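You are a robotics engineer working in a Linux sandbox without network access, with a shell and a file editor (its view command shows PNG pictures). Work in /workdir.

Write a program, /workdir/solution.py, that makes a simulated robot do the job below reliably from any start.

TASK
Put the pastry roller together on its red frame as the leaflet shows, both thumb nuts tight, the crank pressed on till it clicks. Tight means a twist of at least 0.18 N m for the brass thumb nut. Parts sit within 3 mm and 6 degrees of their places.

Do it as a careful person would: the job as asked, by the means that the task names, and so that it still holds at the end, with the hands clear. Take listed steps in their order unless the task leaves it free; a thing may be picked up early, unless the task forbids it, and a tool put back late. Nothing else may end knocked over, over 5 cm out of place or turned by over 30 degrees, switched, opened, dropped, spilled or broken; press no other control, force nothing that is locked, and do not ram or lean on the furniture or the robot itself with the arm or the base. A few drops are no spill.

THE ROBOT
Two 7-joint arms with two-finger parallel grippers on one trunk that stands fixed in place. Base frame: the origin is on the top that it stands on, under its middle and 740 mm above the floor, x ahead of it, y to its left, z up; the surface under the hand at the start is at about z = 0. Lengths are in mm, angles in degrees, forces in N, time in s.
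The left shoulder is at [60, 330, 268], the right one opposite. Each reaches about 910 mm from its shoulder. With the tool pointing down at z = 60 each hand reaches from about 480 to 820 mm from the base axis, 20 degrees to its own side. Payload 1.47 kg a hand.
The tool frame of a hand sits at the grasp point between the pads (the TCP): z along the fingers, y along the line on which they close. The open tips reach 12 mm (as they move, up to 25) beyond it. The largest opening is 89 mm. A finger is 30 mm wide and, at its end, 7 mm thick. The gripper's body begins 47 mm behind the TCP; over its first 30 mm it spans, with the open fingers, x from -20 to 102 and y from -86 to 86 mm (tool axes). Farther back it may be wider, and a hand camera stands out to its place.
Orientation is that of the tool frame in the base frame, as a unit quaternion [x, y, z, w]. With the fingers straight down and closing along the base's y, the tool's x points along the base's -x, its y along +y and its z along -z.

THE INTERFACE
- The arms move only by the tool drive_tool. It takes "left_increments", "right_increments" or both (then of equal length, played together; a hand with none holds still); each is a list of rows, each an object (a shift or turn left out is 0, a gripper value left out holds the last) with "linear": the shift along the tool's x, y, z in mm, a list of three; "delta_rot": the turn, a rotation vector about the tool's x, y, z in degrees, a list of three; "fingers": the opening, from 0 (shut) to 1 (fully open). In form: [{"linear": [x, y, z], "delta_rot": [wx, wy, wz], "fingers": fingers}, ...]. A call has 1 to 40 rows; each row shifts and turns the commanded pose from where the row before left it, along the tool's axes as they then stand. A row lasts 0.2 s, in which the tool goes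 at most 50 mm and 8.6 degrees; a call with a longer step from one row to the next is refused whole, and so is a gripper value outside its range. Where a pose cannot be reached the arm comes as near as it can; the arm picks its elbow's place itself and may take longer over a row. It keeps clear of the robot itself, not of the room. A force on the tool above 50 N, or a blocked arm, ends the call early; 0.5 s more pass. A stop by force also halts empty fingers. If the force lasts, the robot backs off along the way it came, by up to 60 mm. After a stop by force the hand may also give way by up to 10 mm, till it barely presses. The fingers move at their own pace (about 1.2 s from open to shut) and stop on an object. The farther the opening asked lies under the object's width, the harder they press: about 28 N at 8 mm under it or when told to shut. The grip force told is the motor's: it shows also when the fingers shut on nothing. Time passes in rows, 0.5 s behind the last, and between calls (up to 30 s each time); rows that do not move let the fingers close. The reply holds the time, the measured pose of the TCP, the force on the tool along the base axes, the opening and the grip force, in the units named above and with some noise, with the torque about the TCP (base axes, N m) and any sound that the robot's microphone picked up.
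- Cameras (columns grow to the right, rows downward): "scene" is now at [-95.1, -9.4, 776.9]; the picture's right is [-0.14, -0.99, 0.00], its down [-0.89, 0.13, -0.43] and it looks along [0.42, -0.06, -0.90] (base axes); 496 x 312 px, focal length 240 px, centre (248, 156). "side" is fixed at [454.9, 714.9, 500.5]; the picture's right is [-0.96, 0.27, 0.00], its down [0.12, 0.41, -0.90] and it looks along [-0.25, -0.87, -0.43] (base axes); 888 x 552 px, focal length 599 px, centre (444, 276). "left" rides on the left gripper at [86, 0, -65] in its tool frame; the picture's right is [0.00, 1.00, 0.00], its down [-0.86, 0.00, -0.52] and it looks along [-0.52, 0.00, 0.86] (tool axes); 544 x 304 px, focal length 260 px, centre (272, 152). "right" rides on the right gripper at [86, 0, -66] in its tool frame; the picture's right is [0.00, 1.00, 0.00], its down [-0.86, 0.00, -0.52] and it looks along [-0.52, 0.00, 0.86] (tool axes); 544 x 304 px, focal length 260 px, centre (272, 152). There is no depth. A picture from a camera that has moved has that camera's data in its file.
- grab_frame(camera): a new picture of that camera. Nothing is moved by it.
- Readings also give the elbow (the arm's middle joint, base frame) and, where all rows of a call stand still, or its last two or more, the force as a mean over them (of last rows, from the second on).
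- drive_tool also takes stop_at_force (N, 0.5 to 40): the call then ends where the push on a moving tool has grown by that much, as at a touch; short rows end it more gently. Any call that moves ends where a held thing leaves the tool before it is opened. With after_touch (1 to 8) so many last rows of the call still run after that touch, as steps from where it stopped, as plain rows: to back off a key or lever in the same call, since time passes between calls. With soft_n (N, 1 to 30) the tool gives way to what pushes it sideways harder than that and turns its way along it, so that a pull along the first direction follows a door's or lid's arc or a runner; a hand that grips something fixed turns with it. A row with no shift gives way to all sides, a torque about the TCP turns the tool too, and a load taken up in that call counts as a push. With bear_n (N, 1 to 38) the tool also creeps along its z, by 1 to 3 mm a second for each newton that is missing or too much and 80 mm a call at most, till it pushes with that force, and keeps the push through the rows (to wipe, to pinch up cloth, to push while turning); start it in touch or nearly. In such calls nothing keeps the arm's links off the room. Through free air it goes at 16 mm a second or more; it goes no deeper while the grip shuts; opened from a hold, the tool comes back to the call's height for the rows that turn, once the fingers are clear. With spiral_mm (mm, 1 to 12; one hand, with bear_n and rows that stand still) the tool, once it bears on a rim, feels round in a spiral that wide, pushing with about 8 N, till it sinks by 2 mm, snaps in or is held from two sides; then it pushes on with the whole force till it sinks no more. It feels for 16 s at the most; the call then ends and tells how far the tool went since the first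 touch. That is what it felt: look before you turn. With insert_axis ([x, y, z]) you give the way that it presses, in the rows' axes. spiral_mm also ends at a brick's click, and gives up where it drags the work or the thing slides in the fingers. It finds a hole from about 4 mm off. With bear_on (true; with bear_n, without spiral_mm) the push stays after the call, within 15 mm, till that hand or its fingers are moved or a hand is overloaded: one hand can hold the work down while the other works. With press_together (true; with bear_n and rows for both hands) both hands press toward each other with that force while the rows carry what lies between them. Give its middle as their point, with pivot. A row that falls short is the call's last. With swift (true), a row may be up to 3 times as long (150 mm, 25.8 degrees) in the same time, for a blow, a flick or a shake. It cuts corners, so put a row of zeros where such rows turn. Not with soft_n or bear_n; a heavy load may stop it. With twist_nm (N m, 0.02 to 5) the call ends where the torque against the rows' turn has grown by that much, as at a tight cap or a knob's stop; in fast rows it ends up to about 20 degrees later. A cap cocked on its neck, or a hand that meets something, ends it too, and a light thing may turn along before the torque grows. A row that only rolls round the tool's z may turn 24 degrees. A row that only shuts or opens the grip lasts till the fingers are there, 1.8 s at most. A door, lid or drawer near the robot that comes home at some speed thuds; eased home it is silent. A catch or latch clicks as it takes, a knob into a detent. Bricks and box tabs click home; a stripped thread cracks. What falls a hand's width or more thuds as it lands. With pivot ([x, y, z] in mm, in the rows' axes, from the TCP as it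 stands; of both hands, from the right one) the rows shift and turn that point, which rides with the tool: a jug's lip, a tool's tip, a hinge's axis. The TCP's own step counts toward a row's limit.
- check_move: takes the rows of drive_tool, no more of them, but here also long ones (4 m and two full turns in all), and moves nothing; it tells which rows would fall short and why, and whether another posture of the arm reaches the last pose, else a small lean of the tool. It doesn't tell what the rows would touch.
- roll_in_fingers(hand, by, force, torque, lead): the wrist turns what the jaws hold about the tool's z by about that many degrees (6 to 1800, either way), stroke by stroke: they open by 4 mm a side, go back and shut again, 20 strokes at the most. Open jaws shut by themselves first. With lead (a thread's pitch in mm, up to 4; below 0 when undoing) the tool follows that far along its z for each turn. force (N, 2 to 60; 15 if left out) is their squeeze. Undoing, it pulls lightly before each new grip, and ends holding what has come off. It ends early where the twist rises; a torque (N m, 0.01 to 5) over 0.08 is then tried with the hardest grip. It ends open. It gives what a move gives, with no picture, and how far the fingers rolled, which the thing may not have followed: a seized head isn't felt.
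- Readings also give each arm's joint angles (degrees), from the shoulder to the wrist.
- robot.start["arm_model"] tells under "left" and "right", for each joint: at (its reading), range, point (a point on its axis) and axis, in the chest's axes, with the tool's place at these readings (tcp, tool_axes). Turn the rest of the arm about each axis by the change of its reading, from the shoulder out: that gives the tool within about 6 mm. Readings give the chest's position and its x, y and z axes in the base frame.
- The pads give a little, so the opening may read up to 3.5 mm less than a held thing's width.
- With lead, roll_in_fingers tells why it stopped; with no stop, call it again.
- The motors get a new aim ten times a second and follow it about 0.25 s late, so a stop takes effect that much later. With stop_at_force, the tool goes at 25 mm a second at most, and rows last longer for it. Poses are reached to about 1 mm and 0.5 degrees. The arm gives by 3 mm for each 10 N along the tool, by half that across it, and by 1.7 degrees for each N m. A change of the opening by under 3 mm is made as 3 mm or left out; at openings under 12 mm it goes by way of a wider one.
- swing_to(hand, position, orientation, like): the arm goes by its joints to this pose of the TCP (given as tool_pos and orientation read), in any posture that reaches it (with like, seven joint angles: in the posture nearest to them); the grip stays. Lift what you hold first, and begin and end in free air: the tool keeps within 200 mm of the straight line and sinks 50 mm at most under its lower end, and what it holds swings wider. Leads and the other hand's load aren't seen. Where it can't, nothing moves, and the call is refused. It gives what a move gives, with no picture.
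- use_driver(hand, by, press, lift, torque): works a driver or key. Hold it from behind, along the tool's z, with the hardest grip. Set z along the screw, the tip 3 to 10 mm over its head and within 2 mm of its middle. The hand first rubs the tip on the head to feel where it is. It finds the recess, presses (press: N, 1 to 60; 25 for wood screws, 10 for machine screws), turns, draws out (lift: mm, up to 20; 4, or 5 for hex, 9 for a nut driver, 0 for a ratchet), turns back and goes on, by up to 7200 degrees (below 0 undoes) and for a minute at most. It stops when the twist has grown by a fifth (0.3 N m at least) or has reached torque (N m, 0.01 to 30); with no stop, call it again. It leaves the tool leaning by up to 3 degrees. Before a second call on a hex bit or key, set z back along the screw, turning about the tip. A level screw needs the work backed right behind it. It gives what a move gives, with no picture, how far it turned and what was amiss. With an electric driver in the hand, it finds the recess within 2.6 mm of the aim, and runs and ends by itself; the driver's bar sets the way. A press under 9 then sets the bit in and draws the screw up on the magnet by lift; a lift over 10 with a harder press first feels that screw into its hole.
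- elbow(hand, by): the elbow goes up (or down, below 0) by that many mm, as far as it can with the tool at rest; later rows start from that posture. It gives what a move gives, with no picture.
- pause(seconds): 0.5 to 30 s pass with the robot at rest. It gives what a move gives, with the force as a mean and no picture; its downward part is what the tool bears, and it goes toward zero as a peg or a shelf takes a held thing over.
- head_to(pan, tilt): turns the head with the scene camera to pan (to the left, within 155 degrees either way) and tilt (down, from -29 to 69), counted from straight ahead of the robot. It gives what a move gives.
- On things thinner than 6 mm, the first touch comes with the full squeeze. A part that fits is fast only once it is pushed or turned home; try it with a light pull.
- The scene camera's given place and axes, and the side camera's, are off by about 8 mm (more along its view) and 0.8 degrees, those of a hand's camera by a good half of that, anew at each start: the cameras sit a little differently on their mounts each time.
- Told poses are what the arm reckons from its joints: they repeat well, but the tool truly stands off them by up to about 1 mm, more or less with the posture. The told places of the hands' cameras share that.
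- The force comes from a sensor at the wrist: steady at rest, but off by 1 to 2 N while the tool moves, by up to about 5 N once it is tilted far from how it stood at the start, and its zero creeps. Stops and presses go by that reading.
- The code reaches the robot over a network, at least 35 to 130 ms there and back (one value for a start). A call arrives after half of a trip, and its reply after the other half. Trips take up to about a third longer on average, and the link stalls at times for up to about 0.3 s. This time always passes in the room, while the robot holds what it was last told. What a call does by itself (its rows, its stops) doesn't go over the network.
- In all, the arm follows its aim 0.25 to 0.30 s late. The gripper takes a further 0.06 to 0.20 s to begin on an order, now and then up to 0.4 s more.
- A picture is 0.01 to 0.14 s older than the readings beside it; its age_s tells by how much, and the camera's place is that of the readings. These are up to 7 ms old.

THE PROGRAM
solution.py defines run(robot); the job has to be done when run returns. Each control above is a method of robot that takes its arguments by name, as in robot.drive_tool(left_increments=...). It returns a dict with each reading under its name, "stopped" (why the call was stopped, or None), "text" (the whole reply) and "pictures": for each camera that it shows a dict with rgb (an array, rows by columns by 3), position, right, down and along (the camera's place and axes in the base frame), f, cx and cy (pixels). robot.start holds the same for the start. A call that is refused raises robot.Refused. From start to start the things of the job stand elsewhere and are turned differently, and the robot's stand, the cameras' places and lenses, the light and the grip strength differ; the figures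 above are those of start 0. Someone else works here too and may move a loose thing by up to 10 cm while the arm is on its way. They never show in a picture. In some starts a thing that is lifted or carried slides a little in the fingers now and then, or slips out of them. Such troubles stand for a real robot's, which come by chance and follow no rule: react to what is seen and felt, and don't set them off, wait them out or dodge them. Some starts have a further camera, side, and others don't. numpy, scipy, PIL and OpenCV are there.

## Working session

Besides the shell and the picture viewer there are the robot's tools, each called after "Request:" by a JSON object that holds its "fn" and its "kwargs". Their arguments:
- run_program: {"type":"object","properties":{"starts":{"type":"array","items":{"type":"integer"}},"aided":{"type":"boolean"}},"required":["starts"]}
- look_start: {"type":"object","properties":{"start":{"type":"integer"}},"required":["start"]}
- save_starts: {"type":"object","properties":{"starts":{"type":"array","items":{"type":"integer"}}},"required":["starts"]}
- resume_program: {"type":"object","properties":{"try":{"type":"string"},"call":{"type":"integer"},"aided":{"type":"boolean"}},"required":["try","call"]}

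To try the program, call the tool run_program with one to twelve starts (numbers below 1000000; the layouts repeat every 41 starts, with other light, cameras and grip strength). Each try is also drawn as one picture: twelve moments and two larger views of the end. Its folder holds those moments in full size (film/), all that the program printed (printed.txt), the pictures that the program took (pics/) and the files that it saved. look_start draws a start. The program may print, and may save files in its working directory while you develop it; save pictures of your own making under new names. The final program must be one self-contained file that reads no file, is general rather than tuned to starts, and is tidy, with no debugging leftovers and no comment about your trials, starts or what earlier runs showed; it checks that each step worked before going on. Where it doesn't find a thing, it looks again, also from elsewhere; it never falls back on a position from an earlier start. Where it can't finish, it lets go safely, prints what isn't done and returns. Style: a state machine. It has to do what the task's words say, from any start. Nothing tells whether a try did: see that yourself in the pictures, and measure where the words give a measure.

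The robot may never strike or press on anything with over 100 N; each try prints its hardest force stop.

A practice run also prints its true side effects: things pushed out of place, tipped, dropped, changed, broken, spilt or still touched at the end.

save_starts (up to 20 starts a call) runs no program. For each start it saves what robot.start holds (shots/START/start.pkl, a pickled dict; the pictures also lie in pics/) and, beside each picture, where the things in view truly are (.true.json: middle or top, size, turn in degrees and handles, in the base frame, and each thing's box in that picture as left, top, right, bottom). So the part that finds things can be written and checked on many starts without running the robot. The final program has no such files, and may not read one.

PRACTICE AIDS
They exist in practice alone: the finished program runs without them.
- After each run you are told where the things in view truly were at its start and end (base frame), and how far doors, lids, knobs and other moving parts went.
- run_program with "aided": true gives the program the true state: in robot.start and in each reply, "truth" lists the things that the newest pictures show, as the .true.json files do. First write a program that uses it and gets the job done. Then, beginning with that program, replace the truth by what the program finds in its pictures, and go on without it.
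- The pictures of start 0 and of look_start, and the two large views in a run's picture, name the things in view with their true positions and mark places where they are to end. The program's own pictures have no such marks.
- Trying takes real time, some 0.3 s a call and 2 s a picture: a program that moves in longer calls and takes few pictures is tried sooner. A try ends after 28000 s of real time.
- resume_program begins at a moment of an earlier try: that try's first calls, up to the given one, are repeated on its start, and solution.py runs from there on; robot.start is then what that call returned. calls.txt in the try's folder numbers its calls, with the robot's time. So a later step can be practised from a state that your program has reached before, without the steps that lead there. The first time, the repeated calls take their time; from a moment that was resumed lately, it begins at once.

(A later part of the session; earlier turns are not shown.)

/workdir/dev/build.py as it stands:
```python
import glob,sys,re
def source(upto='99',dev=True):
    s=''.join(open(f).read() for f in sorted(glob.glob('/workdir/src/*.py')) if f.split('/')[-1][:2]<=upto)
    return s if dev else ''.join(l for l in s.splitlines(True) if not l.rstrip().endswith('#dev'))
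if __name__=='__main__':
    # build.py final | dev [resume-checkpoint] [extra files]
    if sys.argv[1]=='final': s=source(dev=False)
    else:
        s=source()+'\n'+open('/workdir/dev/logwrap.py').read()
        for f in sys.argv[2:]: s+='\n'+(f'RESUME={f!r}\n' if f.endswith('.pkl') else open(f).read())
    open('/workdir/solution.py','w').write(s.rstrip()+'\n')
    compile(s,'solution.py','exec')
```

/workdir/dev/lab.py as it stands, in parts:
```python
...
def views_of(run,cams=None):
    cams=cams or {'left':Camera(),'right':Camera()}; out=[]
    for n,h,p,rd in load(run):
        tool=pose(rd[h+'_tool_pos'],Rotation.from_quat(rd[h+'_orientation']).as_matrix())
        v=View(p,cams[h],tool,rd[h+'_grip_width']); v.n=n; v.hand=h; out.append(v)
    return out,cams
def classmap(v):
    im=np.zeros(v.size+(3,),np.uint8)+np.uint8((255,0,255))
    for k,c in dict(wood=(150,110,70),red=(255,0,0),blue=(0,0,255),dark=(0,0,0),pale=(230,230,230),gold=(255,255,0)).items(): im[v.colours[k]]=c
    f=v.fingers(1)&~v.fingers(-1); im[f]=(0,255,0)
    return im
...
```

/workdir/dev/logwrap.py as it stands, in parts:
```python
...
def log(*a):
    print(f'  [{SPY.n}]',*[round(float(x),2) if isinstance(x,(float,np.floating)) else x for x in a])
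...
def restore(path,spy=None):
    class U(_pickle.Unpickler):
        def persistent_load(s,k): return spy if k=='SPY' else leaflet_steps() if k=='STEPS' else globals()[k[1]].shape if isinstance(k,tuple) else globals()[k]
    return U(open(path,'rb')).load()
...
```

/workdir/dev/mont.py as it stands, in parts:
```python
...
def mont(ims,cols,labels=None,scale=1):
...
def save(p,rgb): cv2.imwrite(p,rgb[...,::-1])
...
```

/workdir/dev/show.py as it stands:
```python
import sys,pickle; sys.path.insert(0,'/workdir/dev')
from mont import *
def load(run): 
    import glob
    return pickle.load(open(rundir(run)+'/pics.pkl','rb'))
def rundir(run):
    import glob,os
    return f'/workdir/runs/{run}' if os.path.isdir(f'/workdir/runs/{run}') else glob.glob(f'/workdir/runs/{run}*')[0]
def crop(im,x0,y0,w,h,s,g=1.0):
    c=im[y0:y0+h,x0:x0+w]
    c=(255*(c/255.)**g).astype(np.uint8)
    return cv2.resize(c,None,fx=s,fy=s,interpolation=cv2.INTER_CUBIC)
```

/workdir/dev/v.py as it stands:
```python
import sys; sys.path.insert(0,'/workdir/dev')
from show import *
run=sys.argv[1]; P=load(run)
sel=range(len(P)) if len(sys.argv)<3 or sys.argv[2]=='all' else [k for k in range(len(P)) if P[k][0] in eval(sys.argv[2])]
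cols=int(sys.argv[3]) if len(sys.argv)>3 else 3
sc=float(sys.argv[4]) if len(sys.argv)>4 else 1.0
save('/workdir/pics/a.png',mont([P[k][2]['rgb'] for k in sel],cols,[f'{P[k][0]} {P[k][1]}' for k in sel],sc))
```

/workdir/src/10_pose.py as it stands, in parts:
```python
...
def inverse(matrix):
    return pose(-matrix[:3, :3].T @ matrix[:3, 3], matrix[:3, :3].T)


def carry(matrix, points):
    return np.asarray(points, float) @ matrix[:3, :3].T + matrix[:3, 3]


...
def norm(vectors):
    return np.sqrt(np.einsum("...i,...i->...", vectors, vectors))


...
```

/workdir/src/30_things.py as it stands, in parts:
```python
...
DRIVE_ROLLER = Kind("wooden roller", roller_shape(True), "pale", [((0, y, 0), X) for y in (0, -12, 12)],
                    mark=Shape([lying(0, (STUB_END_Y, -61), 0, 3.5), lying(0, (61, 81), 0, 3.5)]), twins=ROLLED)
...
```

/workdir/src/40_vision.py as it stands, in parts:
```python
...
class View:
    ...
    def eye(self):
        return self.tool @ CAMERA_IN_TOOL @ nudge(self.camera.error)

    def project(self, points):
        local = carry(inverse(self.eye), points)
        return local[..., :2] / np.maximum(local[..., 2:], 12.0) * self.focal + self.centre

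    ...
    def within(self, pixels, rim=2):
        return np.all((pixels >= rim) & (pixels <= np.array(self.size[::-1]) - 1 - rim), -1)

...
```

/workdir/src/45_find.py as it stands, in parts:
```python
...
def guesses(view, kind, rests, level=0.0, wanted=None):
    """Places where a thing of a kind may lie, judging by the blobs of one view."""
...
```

View /workdir/pics/a.png

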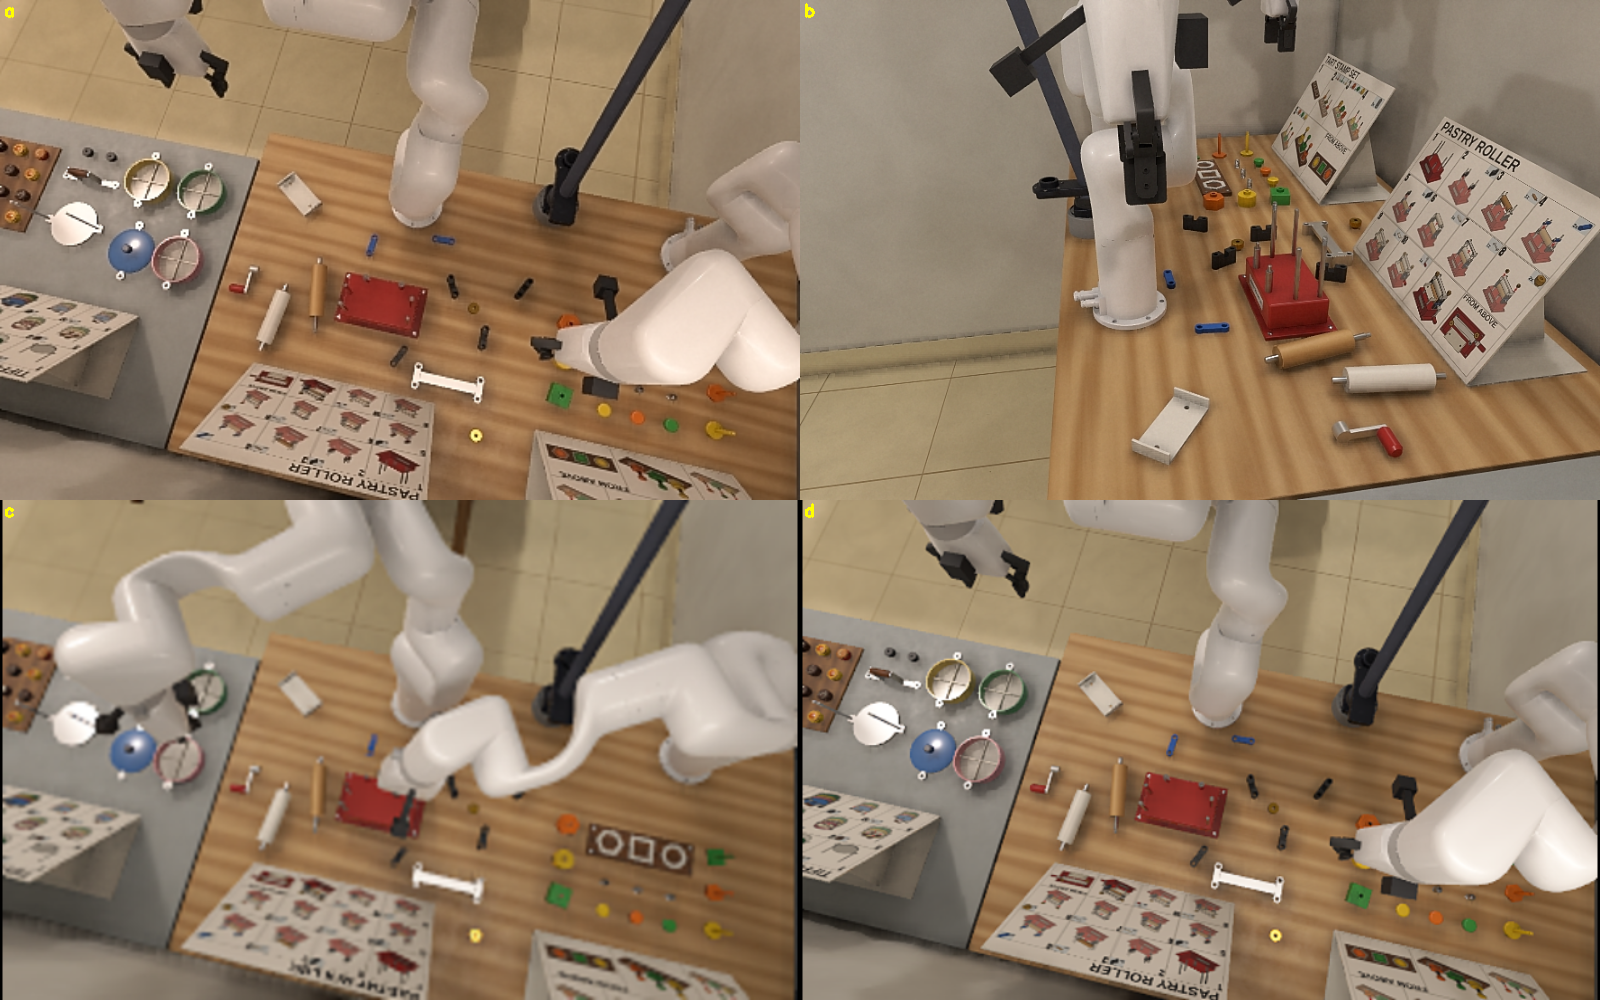

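```bash
cd /workdir; grep -v "travel\|TEXT" runs/026_start7/out.txt | cut -c1-200 | sed -n '1,22p;50,110p'
```

```text
[0] t=0 == survey (lower left block)
[12] t=14 == calibrate (lower left block)
  [42] frame [339.91 -60.19  -0.  ] -0.57 0.69 [-1.86 -4.53 -2.68 -0.11 -0.59  0.16] [-3.85  2.48 -2.55  0.11  0.39  0.14]
  [42] sighting bearing block [212.61 -81.22  14.63] 91.36 0.67
  [42] sighting bearing block [417.1  -39.94  14.49] 130.39 0.65
  [42] sighting bearing block [155.13 189.55  14.76] 93.44 0.63
  [42] sighting bearing block [309.21 179.92  14.56] 84.33 0.51
  [42] sighting bearing block [443.96 368.78  15.04] 120.59 0.39
  [42] sighting wooden roller [ 382.01 -233.25   18.51] 83.58 0.32
  [42] sighting spacer [ 432.44 -147.68    4.36] 69.98 0.67
  [42] sighting spacer [544.81 195.17   4.39] 82.45 0.62
  [42] sighting white roller [ 395.89 -301.4    18.77] 94.56 0.51
  [42] sighting white roller [474.29 153.29  17.78] 1.05 0.3
  [42] sighting white roller [ 129.49 -155.75   17.64] 10.39 0.26
  [42] sighting white roller [599.56 337.34  17.33] 89.41 0.14
  [42] sighting white roller [ 110.81 -463.4    17.43] 90.05 0.14
  [42] sighting white roller [596.52 122.9   17.77] 84.41 0.07
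  [42] sighting bridge [463.97 148.88  11.92] 1.44 0.73
  [42] sighting bridge [ 412.67 -309.67   12.59] 94.16 0.14
  [42] sighting bridge [ 114.17 -145.31   12.04] 10.57 0.14
  [42] sighting bridge [612.35 126.39  12.07] 88.17 0.11
  [42] sighting thumb nut [335.7   72.71   8.5 ] 134.81 0.6
  [65] sink 21.95 [-0.13 -0.01] [-0.6  0.5  0.2] [-0.07 -0.09  0.  ] True
[67] t=100 == inspect (lower left block)
  [70] inspect [-1.29 -0.34  0.52 -0.27  0.57  0.58] [0.8  0.72 0.95]
[70] t=103 == choose (lower right block)
  [70] try lower right block True left 0.61 [309.21 179.92  15.  ] [-0.  0. -1.] 32
[76] t=117 == approach (lower right block)
  [77] confirm bearing block [308.11 179.53  14.82] [-1.1  -0.39 -0.18  0.    0.   -0.89] [0.88 0.93 0.67 1.   0.81 1.  ]
  [79] confirm bearing block [308.18 179.69  14.5 ] [ 0.07  0.16 -0.5   0.    0.   -0.07] [0.86 0.91 0.65 1.   0.77 1.  ]
  [81] at grasp [ 0.28 -0.16  0.2 ] [ 0.3 -0.4  0. ]
[81] t=122 == grasp (lower right block)
  [84] gripped 14.1 [ 0.3 -0.3  0.2] [-0.   -0.12 -0.04  0.    0.   -0.18] [0.78 0.43 0.37]
  [84] aside [0. 0. 0.]
  [87] load 14.1 [-0.56  0.    0.72 -0.   -0.72  0.  ] [0.72 0.78 0.48 0.81]
[87] t=127 == offer (lower right block)
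  [91] load 14.1 [-0.4   0.    0.43 -0.   -0.47  0.  ] [0.74 0.81 0.47 0.96]
  [93] load 14.1 [-0.45  0.    0.5  -0.   -0.42  0.  ] [0.74 0.8  0.48 0.96]
  [93] target [ 0.68 -0.05  0.39  0.    0.    0.05] [0.87 0.72]
  [94] aim [-0.58  0.21 -0.32] [ 0.04 -0.17  0.12]
  [95] aim [ 0.12 -0.09 -0.22] [ 0.04 -0.17  0.12]
[95] t=137 == lower (lower right block)
  [96] sink 85.48 [ 0.22 -0.19] [ 0.4 -0.2  0.3] [ 0.03  0.04 -0.01] True
  [97] sink 27.58 [0.42 0.11] [-0.1  0.1 -0.2] [-0.02 -0.03 -0.01] True
  [98] sink 21.88 [ 0.42 -0.39] [ 0.  -0.2 -0.1] [ 0.03 -0.02 -0.01] True
[100] t=147 == inspect (lower right block)
  [103] inspect [ 0.75 -0.16 -0.07 -0.43 -0.26  1.  ] [0.94 0.6  0.97]
[103] t=150 == choose (wooden roller)
[103] t=150 == find (wooden roller)
wooden roller: it is not to be found
[198] t=284 == recover (wooden roller)
[199] t=287 == choose (wooden roller)
[199] t=287 == find (wooden roller)
  [291] sighting wooden roller [534.62  44.14  17.65] -179.1 0.26
wooden roller: it is not to be found
[291] t=412 == recover (wooden roller)
[292] t=416 == choose (wooden roller)
[292] t=416 == find (wooden roller)
  [307] sighting wooden roller [ 394.28 -233.9    17.79] 83.25 0.51
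[307] t=433 == choose (wooden roller)
  [307] try wooden roller True right 0.24 [ 394.28 -233.9    17.65] [-0.02 -0.19 -0.98] 54
[314] t=448 == approach (wooden roller)
  [315] confirm wooden roller [ 392.25 -233.6    17.91] [-2.03  0.3   0.26  0.    0.    0.2 ] [0.64 0.71 0.32 0.95 0.76 1.  ]
  [317] confirm wooden roller [ 392.53 -233.61   18.14] [ 0.28 -0.01  0.48  0.    0.   -0.13] [0.62 0.71 0.29 0.95 0.78 1.  ]
  [319] at grasp [-1.03 -1.57  0.04] [ 0.1  0.4 -0.2]
[319] t=454 == grasp (wooden roller)
  [322] gripped 35.5 [-0.2  0.6  0.2] [0.69 0.24 0.01 0.   0.   0.02] [0.51 0.17 0.55]
  [322] aside [0. 0. 0.]
  [325] load 35.5 [-0.37  0.    0.81  0.   -1.13 -0.  ] [0.58 0.58 0.58 0.88]
  [325]   slid 0.58 [-0.37  0.    0.81] [ 1.13 -0.   -0.  ]
[325] t=459 == offer (wooden roller)
  [329] load 35.5 [ 0.41 -0.   -0.64 -0.    0.05 -0.  ] [0.61 0.61 0.6  0.98]
  [329]   slid 0.61 [ 0.41 -0.   -0.64] [-0.05  0.    0.  ]
  [331] load 35.5 [ 1.56 -0.   -4.53 -0.   -1.07 -0.  ] [0.51 0.52 0.43 0.97]
  [331]   slid 0.52 [ 1.01 -0.   -2.45] [-2.77  0.    0.  ]
  [331] target [ 0.14 -0.    0.33 -0.    0.    0.07] [0.53 0.4 ]
  [332] aim [ 0.8  -0.76  0.32] [ 0.24 -0.03  0.02]
  [333] aim [-0.1  -0.76  0.62] [ 0.08 -0.03  0.02]
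[333] t=470 == lower (wooden roller)
  [334] sink 5.14 [ 0.4  -1.06] [-0.6 -0.1 -1.3] [-0.01 -0.07 -0.01] True
  [335] sink 4.64 [ 0.3  -1.16] [ 0.   0.1 -1.3] [-0.04  0.02  0.  ] True
  [336] sink 2.23 [ 0.9  -1.06] [-0.5  0.4 -1.7] [-0.09 -0.07 -0.01] False
  [337] feel 0.74 [-1.6 -0.9 -1.2] stopped in row 8 (right hand): it sank and bears again, or is held from two sides; the commanded pose is now the measured one
```

```bash
cd /workdir; python3 dev/v.py 026_start7 "range(0,50)" 3 1.0
```

```text
(no output)
```

View /workdir/pics/a.png

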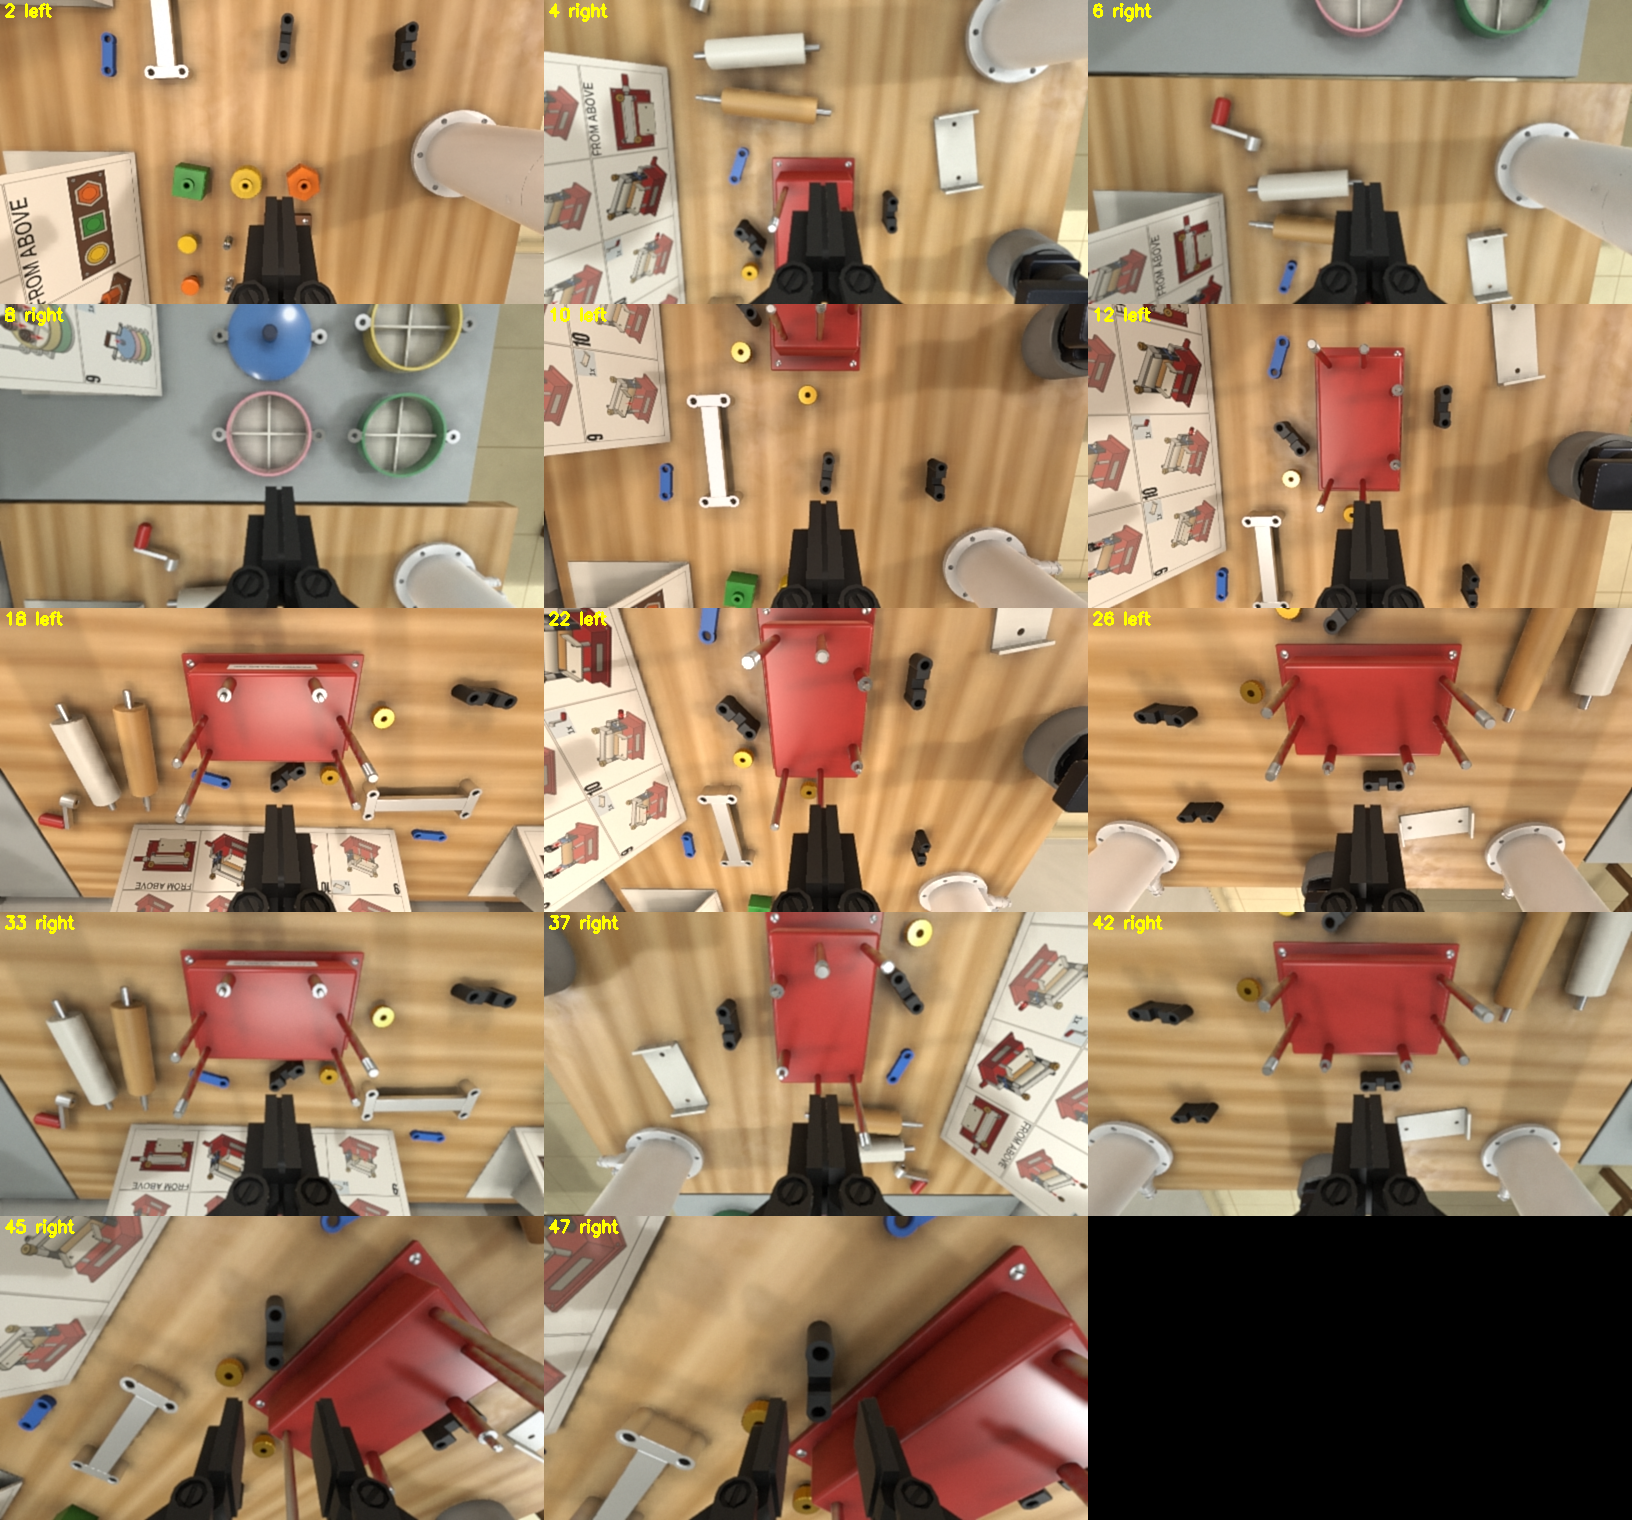

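```bash
cd /workdir; cat > dev/e1.py <<'E'
exec(open('/workdir/dev/lab.py').read())
job=restore('/workdir/runs/026_start7/cp/0103_find.pkl')
V,_=views_of('026_start7',{h:a.camera for h,a in job.arms.items()})
ims=[];lab=[]
for v in V:
    if v.n>310: break
    p=v.project(np.array([[393,-233.6,18.]]))[0]
    if v.within(p[None],25)[0] and carry(inverse(v.eye),[393,-233,18])[2]>50:
        x,y=p.astype(int); d=int(120*v.focal/norm(v.eye[:3,3]-[393,-233,18]))
        f=lambda im: cv2.resize(np.pad(im,((d,d),(d,d),(0,0)))[y:y+2*d,x:x+2*d],(260,260),interpolation=cv2.INTER_CUBIC)
        g=guesses(v,DRIVE_ROLLER,DRIVE_ROLLER.rests)
        ims+=[f(v.rgb),f(classmap(v))]; lab+=[f'{v.n}',f'{len(g)}']
save('/workdir/pics/a.png',mont(ims[:30],6,lab[:30],1.0))
E
python3 dev/e1.py
```

```text
(no output)
```

View /workdir/pics/a.png

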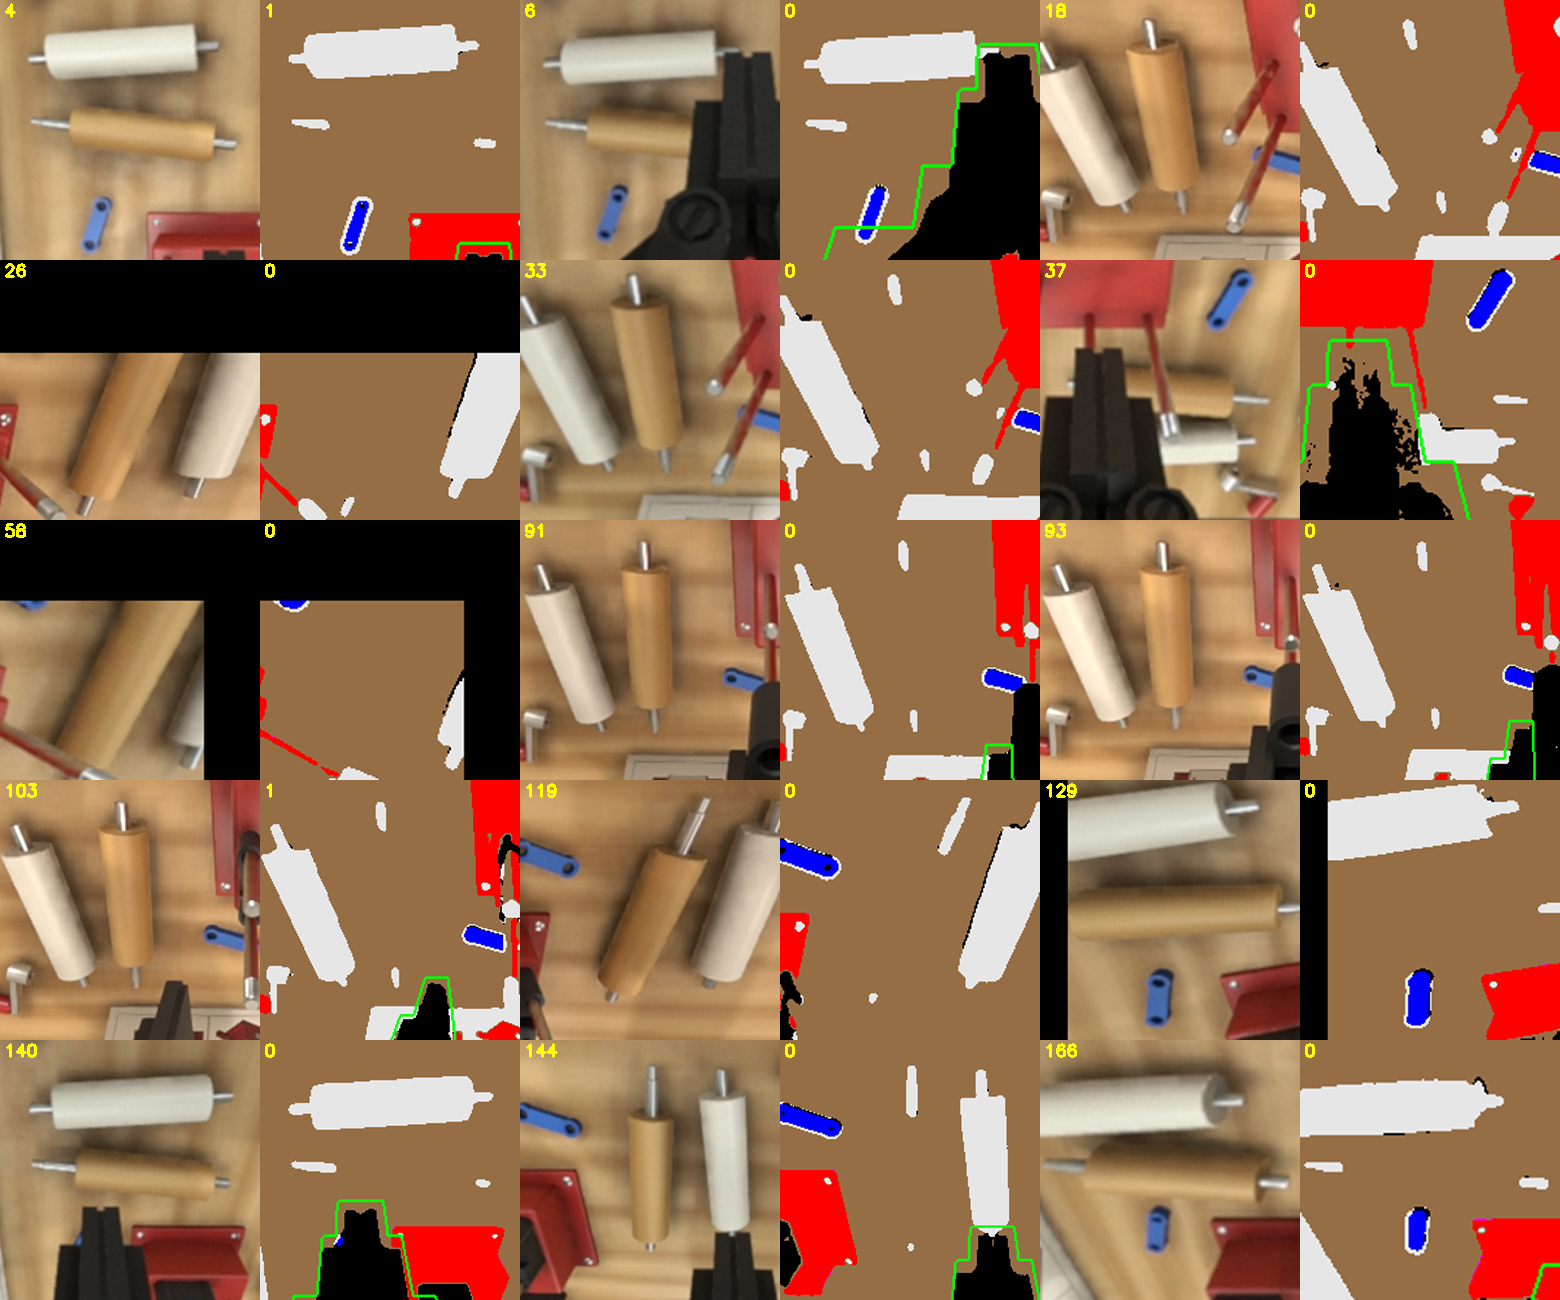

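```bash
cd /workdir; show(){ awk -v a=$2 -v b=$3 '{ if (match($0,/\[[0-9]+\]/)) n=substr($0,RSTART+1,RLENGTH-2)+0; if (n>=a && n<=b) print }' runs/$1/out.txt | grep -v "travel\|row 1$" | cut -c1-190; }; echo S2; show 026_start2 350 395; echo S6; show 026_start6 348 378; echo S8; show 026_start8 338 352; echo S5;  show 026_start5 165 176; echo S1; show 026_start1 413 445; echo S4; show 026_start4 96 118
```

```text
S2
  [350] sink -0.48 [-0.11 -0.24] [-0.6 -0.8  2.4] [-0.18  0.09 -0.11] True
[352] t=514 == inspect (bridge)
  [355] inspect [-0.16  0.45 -0.31 -0.03 -0.15  0.21] [0.92 0.79 0.97]
[355] t=518 == choose (left thumb nut)
  [355] try left thumb nut True right 0.0 [543.63  73.96   8.65] [ 0.  0. -1.] 43.6
[358] t=524 == approach (left thumb nut)
  [359] confirm thumb nut [543.31  75.65   8.54] [-0.33  1.69 -0.11  0.    0.    0.  ] [0.85 0.86 0.83 1.   0.97 1.  ]
  [361] confirm thumb nut [543.2   75.58   8.39] [-0.11 -0.07 -0.26 -0.   -0.   -0.  ] [0.85 0.84 0.87 1.   0.94 1.  ]
  [362] TEXT stopped in row 7 (right hand): the force on the tool changed by as much as was asked; the commanded pose now lies on the row's line, as far along as the tool got
left thumb nut: the fingers met something on the way down
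[362] t=528 == recover (left thumb nut)
[363] t=531 == choose (left thumb nut)
  [363] try left thumb nut True right 0.0 [543.2   75.58   8.65] [ 0.  0. -1.] 43.6
[365] t=534 == approach (left thumb nut)
  [366] confirm thumb nut [543.32  75.65   8.57] [ 0.12  0.07 -0.08 -0.    0.    0.  ] [0.85 0.89 0.82 1.   0.97 1.  ]
  [368] confirm thumb nut [543.11  75.64   8.49] [-0.2  -0.01 -0.16 -0.   -0.   -0.  ] [0.83 0.83 0.83 1.   0.94 1.  ]
  [369] TEXT stopped in row 8 (right hand): the force on the tool changed by as much as was asked; the commanded pose now lies on the row's line, as far along as the tool got
left thumb nut: the fingers met something on the way down
[369] t=538 == recover (left thumb nut)
[370] t=541 == choose (left thumb nut)
  [370] try left thumb nut True right 0.0 [543.11  75.64   8.65] [ 0.  0. -1.] 43.6
[372] t=543 == approach (left thumb nut)
  [373] confirm thumb nut [543.04  75.61   8.56] [-0.08 -0.02 -0.09 -0.    0.   -0.  ] [0.85 0.91 0.78 1.   0.96 1.  ]
  [375] confirm thumb nut [543.1   75.67   8.38] [ 0.06  0.05 -0.27  0.    0.   -0.  ] [0.84 0.84 0.84 1.   0.93 1.  ]
  [376] TEXT stopped in row 9 (right hand): the force on the tool changed by as much as was asked; the commanded pose now lies on the row's line, as far along as the tool got
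left thumb nut: the fingers met something on the way down
[376] t=547 == recover (left thumb nut)
[377] t=550 == choose (left thumb nut)
  [377] try left thumb nut True right 0.0 [543.1   75.67   8.65] [-0.  0. -1.] 43.6
[379] t=552 == approach (left thumb nut)
  [380] confirm thumb nut [543.18  75.59   8.55] [ 0.08 -0.07 -0.1   0.    0.    0.  ] [0.88 0.9  0.86 1.   0.96 1.  ]
  [382] confirm thumb nut [543.09  75.72   8.5 ] [-0.09  0.12 -0.15 -0.   -0.    0.  ] [0.83 0.78 0.88 1.   0.93 1.  ]
  [383] TEXT stopped in row 9 (right hand): the force on the tool changed by as much as was asked; the commanded pose now lies on the row's line, as far along as the tool got
left thumb nut: the fingers met something on the way down
[383] t=556 == recover (left thumb nut)
[384] t=560 == choose (left thumb nut)
  [384] try left thumb nut True right 0.0 [543.09  75.72   8.65] [-0. -0. -1.] 43.6
[386] t=562 == approach (left thumb nut)
  [387] confirm thumb nut [543.02  75.58   8.56] [-0.07 -0.14 -0.09  0.    0.   -0.  ] [0.92 0.93 0.91 1.   0.97 1.  ]
  [389] confirm thumb nut [543.    75.71   8.48] [-0.02  0.14 -0.17  0.   -0.   -0.  ] [0.88 0.86 0.9  1.   0.94 1.  ]
  [391] at grasp [-0.53  0.5   0.26] [-0.9  0.4  0.6]
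[391] t=568 == grasp (left thumb nut)
  [394] gripped 25.1 [ 0.5 -0.5 -0.7] [-0.48 -0.02 -0.05 -0.    0.    0.  ] [0.81 0.83 0.56]
  [394] aside [0. 0. 0.]
S6
[348] t=516 == inspect (bridge)
  [351] inspect [ 0.35 -0.41 -0.67  0.09  0.13  0.29] [0.78 0.81 0.97]
[351] t=519 == choose (left thumb nut)
  [351] try left thumb nut True left 1.82 [231.96 139.65   8.65] [-0. -0. -1.] 43.6
[353] t=523 == approach (left thumb nut)
  [354] confirm thumb nut [232.8  140.46   8.59] [ 0.84  0.8  -0.06 -0.   -0.    0.  ] [0.71 0.78 0.65 1.   0.97 1.  ]
  [356] confirm thumb nut [232.65 140.29   8.39] [-0.15 -0.17 -0.26 -0.   -0.    0.  ] [0.74 0.79 0.68 1.   0.94 1.  ]
  [358] at grasp [ 0.45  0.1  -0.94] [-0.1  0.2  0.4]
[358] t=528 == grasp (left thumb nut)
left thumb nut: the fingers did not close on it
[360] t=531 == recover (left thumb nut)
[361] t=534 == choose (left thumb nut)
  [361] try left thumb nut True left 1.82 [232.65 140.29   8.65] [ 0. -0. -1.] 43.6
[366] t=542 == approach (left thumb nut)
  [367] confirm thumb nut [231.49 140.36   8.65] [-1.16  0.08  0.   -0.   -0.    0.  ] [0.   0.   0.01 1.   0.   1.  ]
[368] t=543 == choose (left thumb nut)
[368] t=543 == find (left thumb nut)
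  [376] sighting thumb nut [195.22 176.94   8.6 ] 157.12 0.83
  [376] sighting thumb nut [207.75 213.92   8.58] 124.56 0.78
[376] t=553 == choose (left thumb nut)
  [376] try left thumb nut True right 5.92 [195.22 176.94   8.65] [-0. -0. -1.] 43.6
S8
  [339] inspect [-0.19 -0.47 -0.4  -0.01 -0.13  0.16] [0.82 0.83 0.98]
[339] t=492 == choose (left thumb nut)
  [339] try left thumb nut True left 1.26 [261.13 146.1    8.65] [ 0. -0. -1.] 43.6
[343] t=499 == approach (left thumb nut)
  [344] confirm thumb nut [259.59 145.33   8.6 ] [-1.53 -0.77 -0.05  0.    0.   -0.  ] [0.88 0.95 0.82 1.   0.96 1.  ]
  [346] confirm thumb nut [259.59 145.33   8.6 ] [-0.   -0.   -0.05  0.    0.   -0.  ] [0.33 0.49 0.41 1.   0.34 1.  ]
  [348] at grasp [0.8  0.21 0.66] [ 0.6 -0.2 -0.2]
[348] t=505 == grasp (left thumb nut)
left thumb nut: the fingers did not close on it
[350] t=508 == recover (left thumb nut)
[351] t=510 == choose (left thumb nut)
  [351] try left thumb nut True left 1.28 [259.59 145.33   8.65] [-0. -0. -1.] 43.6
S5
  [165] inspect [-0.63 -0.46 -0.02  0.52  0.    0.12] [0.91 0.76 0.87]
[165] t=246 == choose (left spacer)
  [165] try left spacer True right 0.0 [384.81  71.27   4.5 ] [ 0.  0. -1.] 32
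[169] t=254 == approach (left spacer)
  [170] confirm spacer [384.69  71.75   4.42] [-0.11  0.49 -0.08  0.    0.   -0.26] [0.95 0.96 0.93 1.   0.86 1.  ]
  [172] confirm spacer [384.51  71.93   4.24] [-0.18  0.18 -0.26  0.    0.    0.03] [0.91 0.94 0.8  1.   0.88 1.  ]
  [174] at grasp [-0.24  0.38  0.6 ] [-0.6  1.2  0.4]
[174] t=260 == grasp (left spacer)
left spacer: the fingers did not close on it
[176] t=263 == recover (left spacer)
S1
  [413] TEXT heard: thud
  [413] TEXT stopped in row 7 (left hand): the held thing left the tool; the commanded pose is now the measured one
right thumb nut: the left arm: stopped in row 7 (left hand): the held thing left the tool; the commanded pose is now the measured one
[413] t=707 == recover (right thumb nut)
  [415] load 0.0 [ 0.01  0.    0.02 -0.   -0.   -0.  ] [0.01 0.03 0.   0.  ]
right thumb nut: it slipped out of the fingers
[415] t=709 == recover (right thumb nut)
[416] t=712 == choose (right thumb nut)
[416] t=712 == find (right thumb nut)
  [423] sighting thumb nut [380.56 262.96   8.63] 73.46 0.89
  [423] sighting thumb nut [449.79 403.14  12.51] -17.25 0.31
  [423] sighting thumb nut [292.01 404.64   8.65] -42.51 0.3
[423] t=720 == choose (right thumb nut)
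  [423] try right thumb nut True left 0.2 [380.56 262.96   8.65] [-0. -0. -1.] 43.6
[425] t=725 == approach (right thumb nut)
  [426] confirm thumb nut [380.95 263.01   8.57] [ 0.38  0.05 -0.08  0.    0.    0.  ] [0.92 0.93 0.92 1.   0.95 1.  ]
  [428] confirm thumb nut [380.95 263.01   8.57] [ 0.    0.   -0.08  0.    0.    0.  ] [0.36 0.48 0.49 1.   0.34 1.  ]
  [430] at grasp [-0.05  0.34 -0.14] [-0.6  0.4 -0.4]
[430] t=731 == grasp (right thumb nut)
right thumb nut: the fingers did not close on it
[432] t=733 == recover (right thumb nut)
[433] t=736 == choose (right thumb nut)
  [433] try right thumb nut True left 0.2 [380.95 263.01   8.65] [-0.  0. -1.] 43.6
[436] t=741 == approach (right thumb nut)
  [437] confirm thumb nut [382.27 265.67   8.65] [ 1.32  2.66  0.   -0.    0.    0.  ] [0.   0.03 0.04 1.   0.   1.  ]
[438] t=742 == choose (right thumb nut)
[438] t=742 == find (right thumb nut)
  [445] sighting thumb nut [427.13 289.87   8.63] -168.15 0.86
[445] t=750 == choose (right thumb nut)
  [445] try right thumb nut True left 0.08 [427.13 289.87   8.65] [-0.  0. -1.] 43.6
S4
[97] t=148 == inspect (lower right block)
  [100] inspect [ 0.29  0.19 -0.32  0.56  0.16 -0.58] [0.91 0.72 0.76]
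[100] t=150 == choose (wooden roller)
wooden roller: no hand can get at it
[100] t=150 == recover (wooden roller)
[101] t=156 == choose (wooden roller)
[101] t=156 == find (wooden roller)
  [109] sighting wooden roller [ 355.24 -193.93   17.64] 92.67 0.52
  [109] sighting wooden roller [ 481.29 -185.78   17.68] -88.42 0.21
[109] t=167 == choose (wooden roller)
  [109] try wooden roller False right 20.53 [ 355.24 -193.93   17.65] [-0.71 -0.03 -0.71] 44.31
[111] t=172 == approach (wooden roller)
  [112] confirm wooden roller [ 347.06 -194.27   17.45] [-8.18 -0.34 -0.2  -0.    0.    0.36] [0.78 0.84 0.55 1.   0.5  0.85]
  [114] confirm wooden roller [ 345.36 -194.31   17.79] [-1.7  -0.04  0.14  0.   -0.    0.08] [0.76 0.9  0.4  1.   0.43 0.76]
  [116] at grasp [0.31 0.6  1.19] [-0.2  0.5  0.9]
[116] t=178 == grasp (wooden roller)
```

```bash
cd /workdir; python3 - <<'E'
import pickle,numpy as np
np.set_printoptions(precision=1,suppress=True,linewidth=200)
L=pickle.load(open('/workdir/runs/026_start2/log.pkl','rb'))
for n,name,kw,rd,t in L[355:393]:
    if 'right_tool_pos' in rd and name!='grab_frame' and name!='check_move':
        print(n,name,len(kw.get('right_increments',[])),np.array(rd['right_tool_pos']),np.array(rd['right_contact_force']),np.array(rd['right_ft_torque']),np.array(rd['right_joint angles']),rd['right_grip_width'],(rd['stopped'] or '')[:40])
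E
grep " frame " runs/026_start2/out.txt; python3 dev/v.py 026_start2 "(359,361,366,368)" 2 1.0; ls runs/026_start2/film
```

```text
357 drive_tool 11 [ 482.1 -103.6  171.1] [ 0.1  0.  -0.4] [ 0.  0. -0.] [  0.9   6.   26.7 120.3   0.4  54.4  -1.9] 43.2 
358 drive_tool 12 [544.2  73.5 137.2] [ 0.4 -0.6 -0.5] [ 0.1  0.1 -0. ] [ 27.3  37.2  17.1  81.3 -11.2  63.1  72.8] 43.2 
360 drive_tool 4 [543.5  74.9  72.2] [ 0.4 -0.5 -0.6] [ 0.1  0.1 -0. ] [ 26.5  42.3  17.8  84.5 -14.1  55.5  74.6] 43.2 
362 drive_tool 9 [543.7  74.8  49.8] [ 0.5 -0.4 -0.7] [ 0.1  0.1 -0. ] [ 26.9  44.2  17.1  84.9 -14.5  53.1  74.8] 43.2 stopped in row 7 (right hand): the force
363 drive_tool 12 [543.8  74.8 110.8] [ 0.2 -0.6 -0.7] [ 0.1  0.  -0. ] [ 26.6  39.2  18.   82.8 -12.7  60.   73.7] 43.2 
365 drive_tool 5 [543.3  75.7 137.8] [ 0.4 -0.4 -0.6] [ 0.1  0.1 -0. ] [ 27.   37.6  18.1  80.7 -12.4  63.7  73.2] 43.2 
367 drive_tool 4 [542.8  76.2  73.1] [ 0.4 -0.1 -0.4] [ 0.   0.1 -0. ] [ 27.6  42.2  16.7  84.1 -13.7  55.9  74.1] 43.2 
369 drive_tool 9 [543.4  75.8  43.8] [ 0.5 -0.4 -0.7] [ 0.1  0.1 -0. ] [ 28.1  44.8  15.9  84.7 -14.3  52.7  74.4] 43.2 stopped in row 8 (right hand): the force
370 drive_tool 12 [543.6  76.4 104.4] [ 0.5 -0.4 -0.8] [ 0.1  0.1 -0. ] [ 27.8  39.8  16.7  82.6 -12.5  59.6  73.3] 43.2 
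372 drive_tool 5 [543.2  75.8 137.7] [ 0.5 -0.1 -0.6] [ 0.   0.1 -0. ] [ 27.7  37.5  17.   80.8 -11.7  63.7  72.8] 43.2 
374 drive_tool 4 [542.9  75.8  72.3] [ 0.4 -0.1 -0.5] [ 0.   0.1 -0. ] [ 28.1  41.8  15.8  84.9 -12.7  54.9  73.5] 43.2 
376 drive_tool 9 [542.7  76.   41.4] [ 0.6 -0.3 -0.4] [ 0.   0.1 -0. ] [ 28.5  44.5  15.   85.6 -13.3  51.3  73.8] 43.2 stopped in row 9 (right hand): the force
377 drive_tool 12 [542.5  75.5 101.3] [ 0.6 -0.6 -0.6] [ 0.1  0.1 -0. ] [ 28.2  39.3  15.8  84.  -11.6  58.1  72.8] 43.2 
379 drive_tool 5 [543.3  75.4 137.2] [ 0.5 -0.4 -0.5] [ 0.1  0.1 -0. ] [ 28.2  37.2  16.1  81.3 -10.8  63.   72.2] 43.2 
381 drive_tool 4 [543.   75.1  71.3] [ 0.6 -0.5 -0.4] [ 0.1  0.1 -0. ] [ 28.7  41.8  14.8  84.8 -11.9  54.9  73. ] 43.2 
383 drive_tool 9 [543.2  75.9  40.8] [ 0.7 -0.2 -0.5] [ 0.   0.1 -0. ] [ 29.2  44.6  14.1  85.3 -12.5  51.5  73.4] 43.2 stopped in row 9 (right hand): the force
384 drive_tool 12 [543.3  75.3 100.5] [ 0.5 -0.5 -0.5] [ 0.1  0.1 -0. ] [ 28.9  39.4  14.8  83.6 -10.9  58.3  72.4] 43.2 
386 drive_tool 5 [543.1  75.9 136.8] [ 0.6 -0.3 -0.6] [ 0.   0.1 -0. ] [ 29.   37.1  15.1  81.2 -10.1  62.9  71.9] 43.2 
388 drive_tool 4 [542.7  75.9  71.4] [ 0.7 -0.4 -0.5] [ 0.1  0.1 -0. ] [ 29.5  41.7  13.9  84.8 -11.2  54.9  72.6] 43.2 
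390 drive_tool 9 [543.3  75.5  39. ] [ 0.1 -0.6  0. ] [0.1 0.  0. ] [ 29.8  44.6  13.2  85.5 -11.8  51.1  72.9] 43.2 
391 drive_tool 5 [542.3  75.5  31.5] [-0.9  0.4  0.6] [ 0.1 -0.1  0.1] [ 30.   45.1  13.   85.9 -12.   50.1  73. ] 43.2 
392 drive_tool 1 [542.6  75.8  31.1] [ 0.6 -0.5 -0.6] [ 0.1  0.1 -0. ] [ 30.1  45.3  12.9  85.7 -11.9  50.2  73.3] 25.1 
393 drive_tool 2 [542.6  75.8  31.1] [ 0.5 -0.5 -0.7] [ 0.1  0.1 -0. ] [ 30.1  45.3  12.9  85.7 -11.9  50.2  73.3] 25.1 
  [44] frame [ 340.45 -260.37    0.  ] -0.08 0.83 [-0.44 -5.21 12.38 -0.13 -0.47  0.13] [ 2.71 -0.03  4.24 -0.4   0.2  -0.27]
00_0s.png
01_41s.png
02_68s.png
03_105s.png
04_174s.png
05_216s.png
06_303s.png
07_374s.png
08_521s.png
09_790s.png
10_919s.png
11_1076s.png
```

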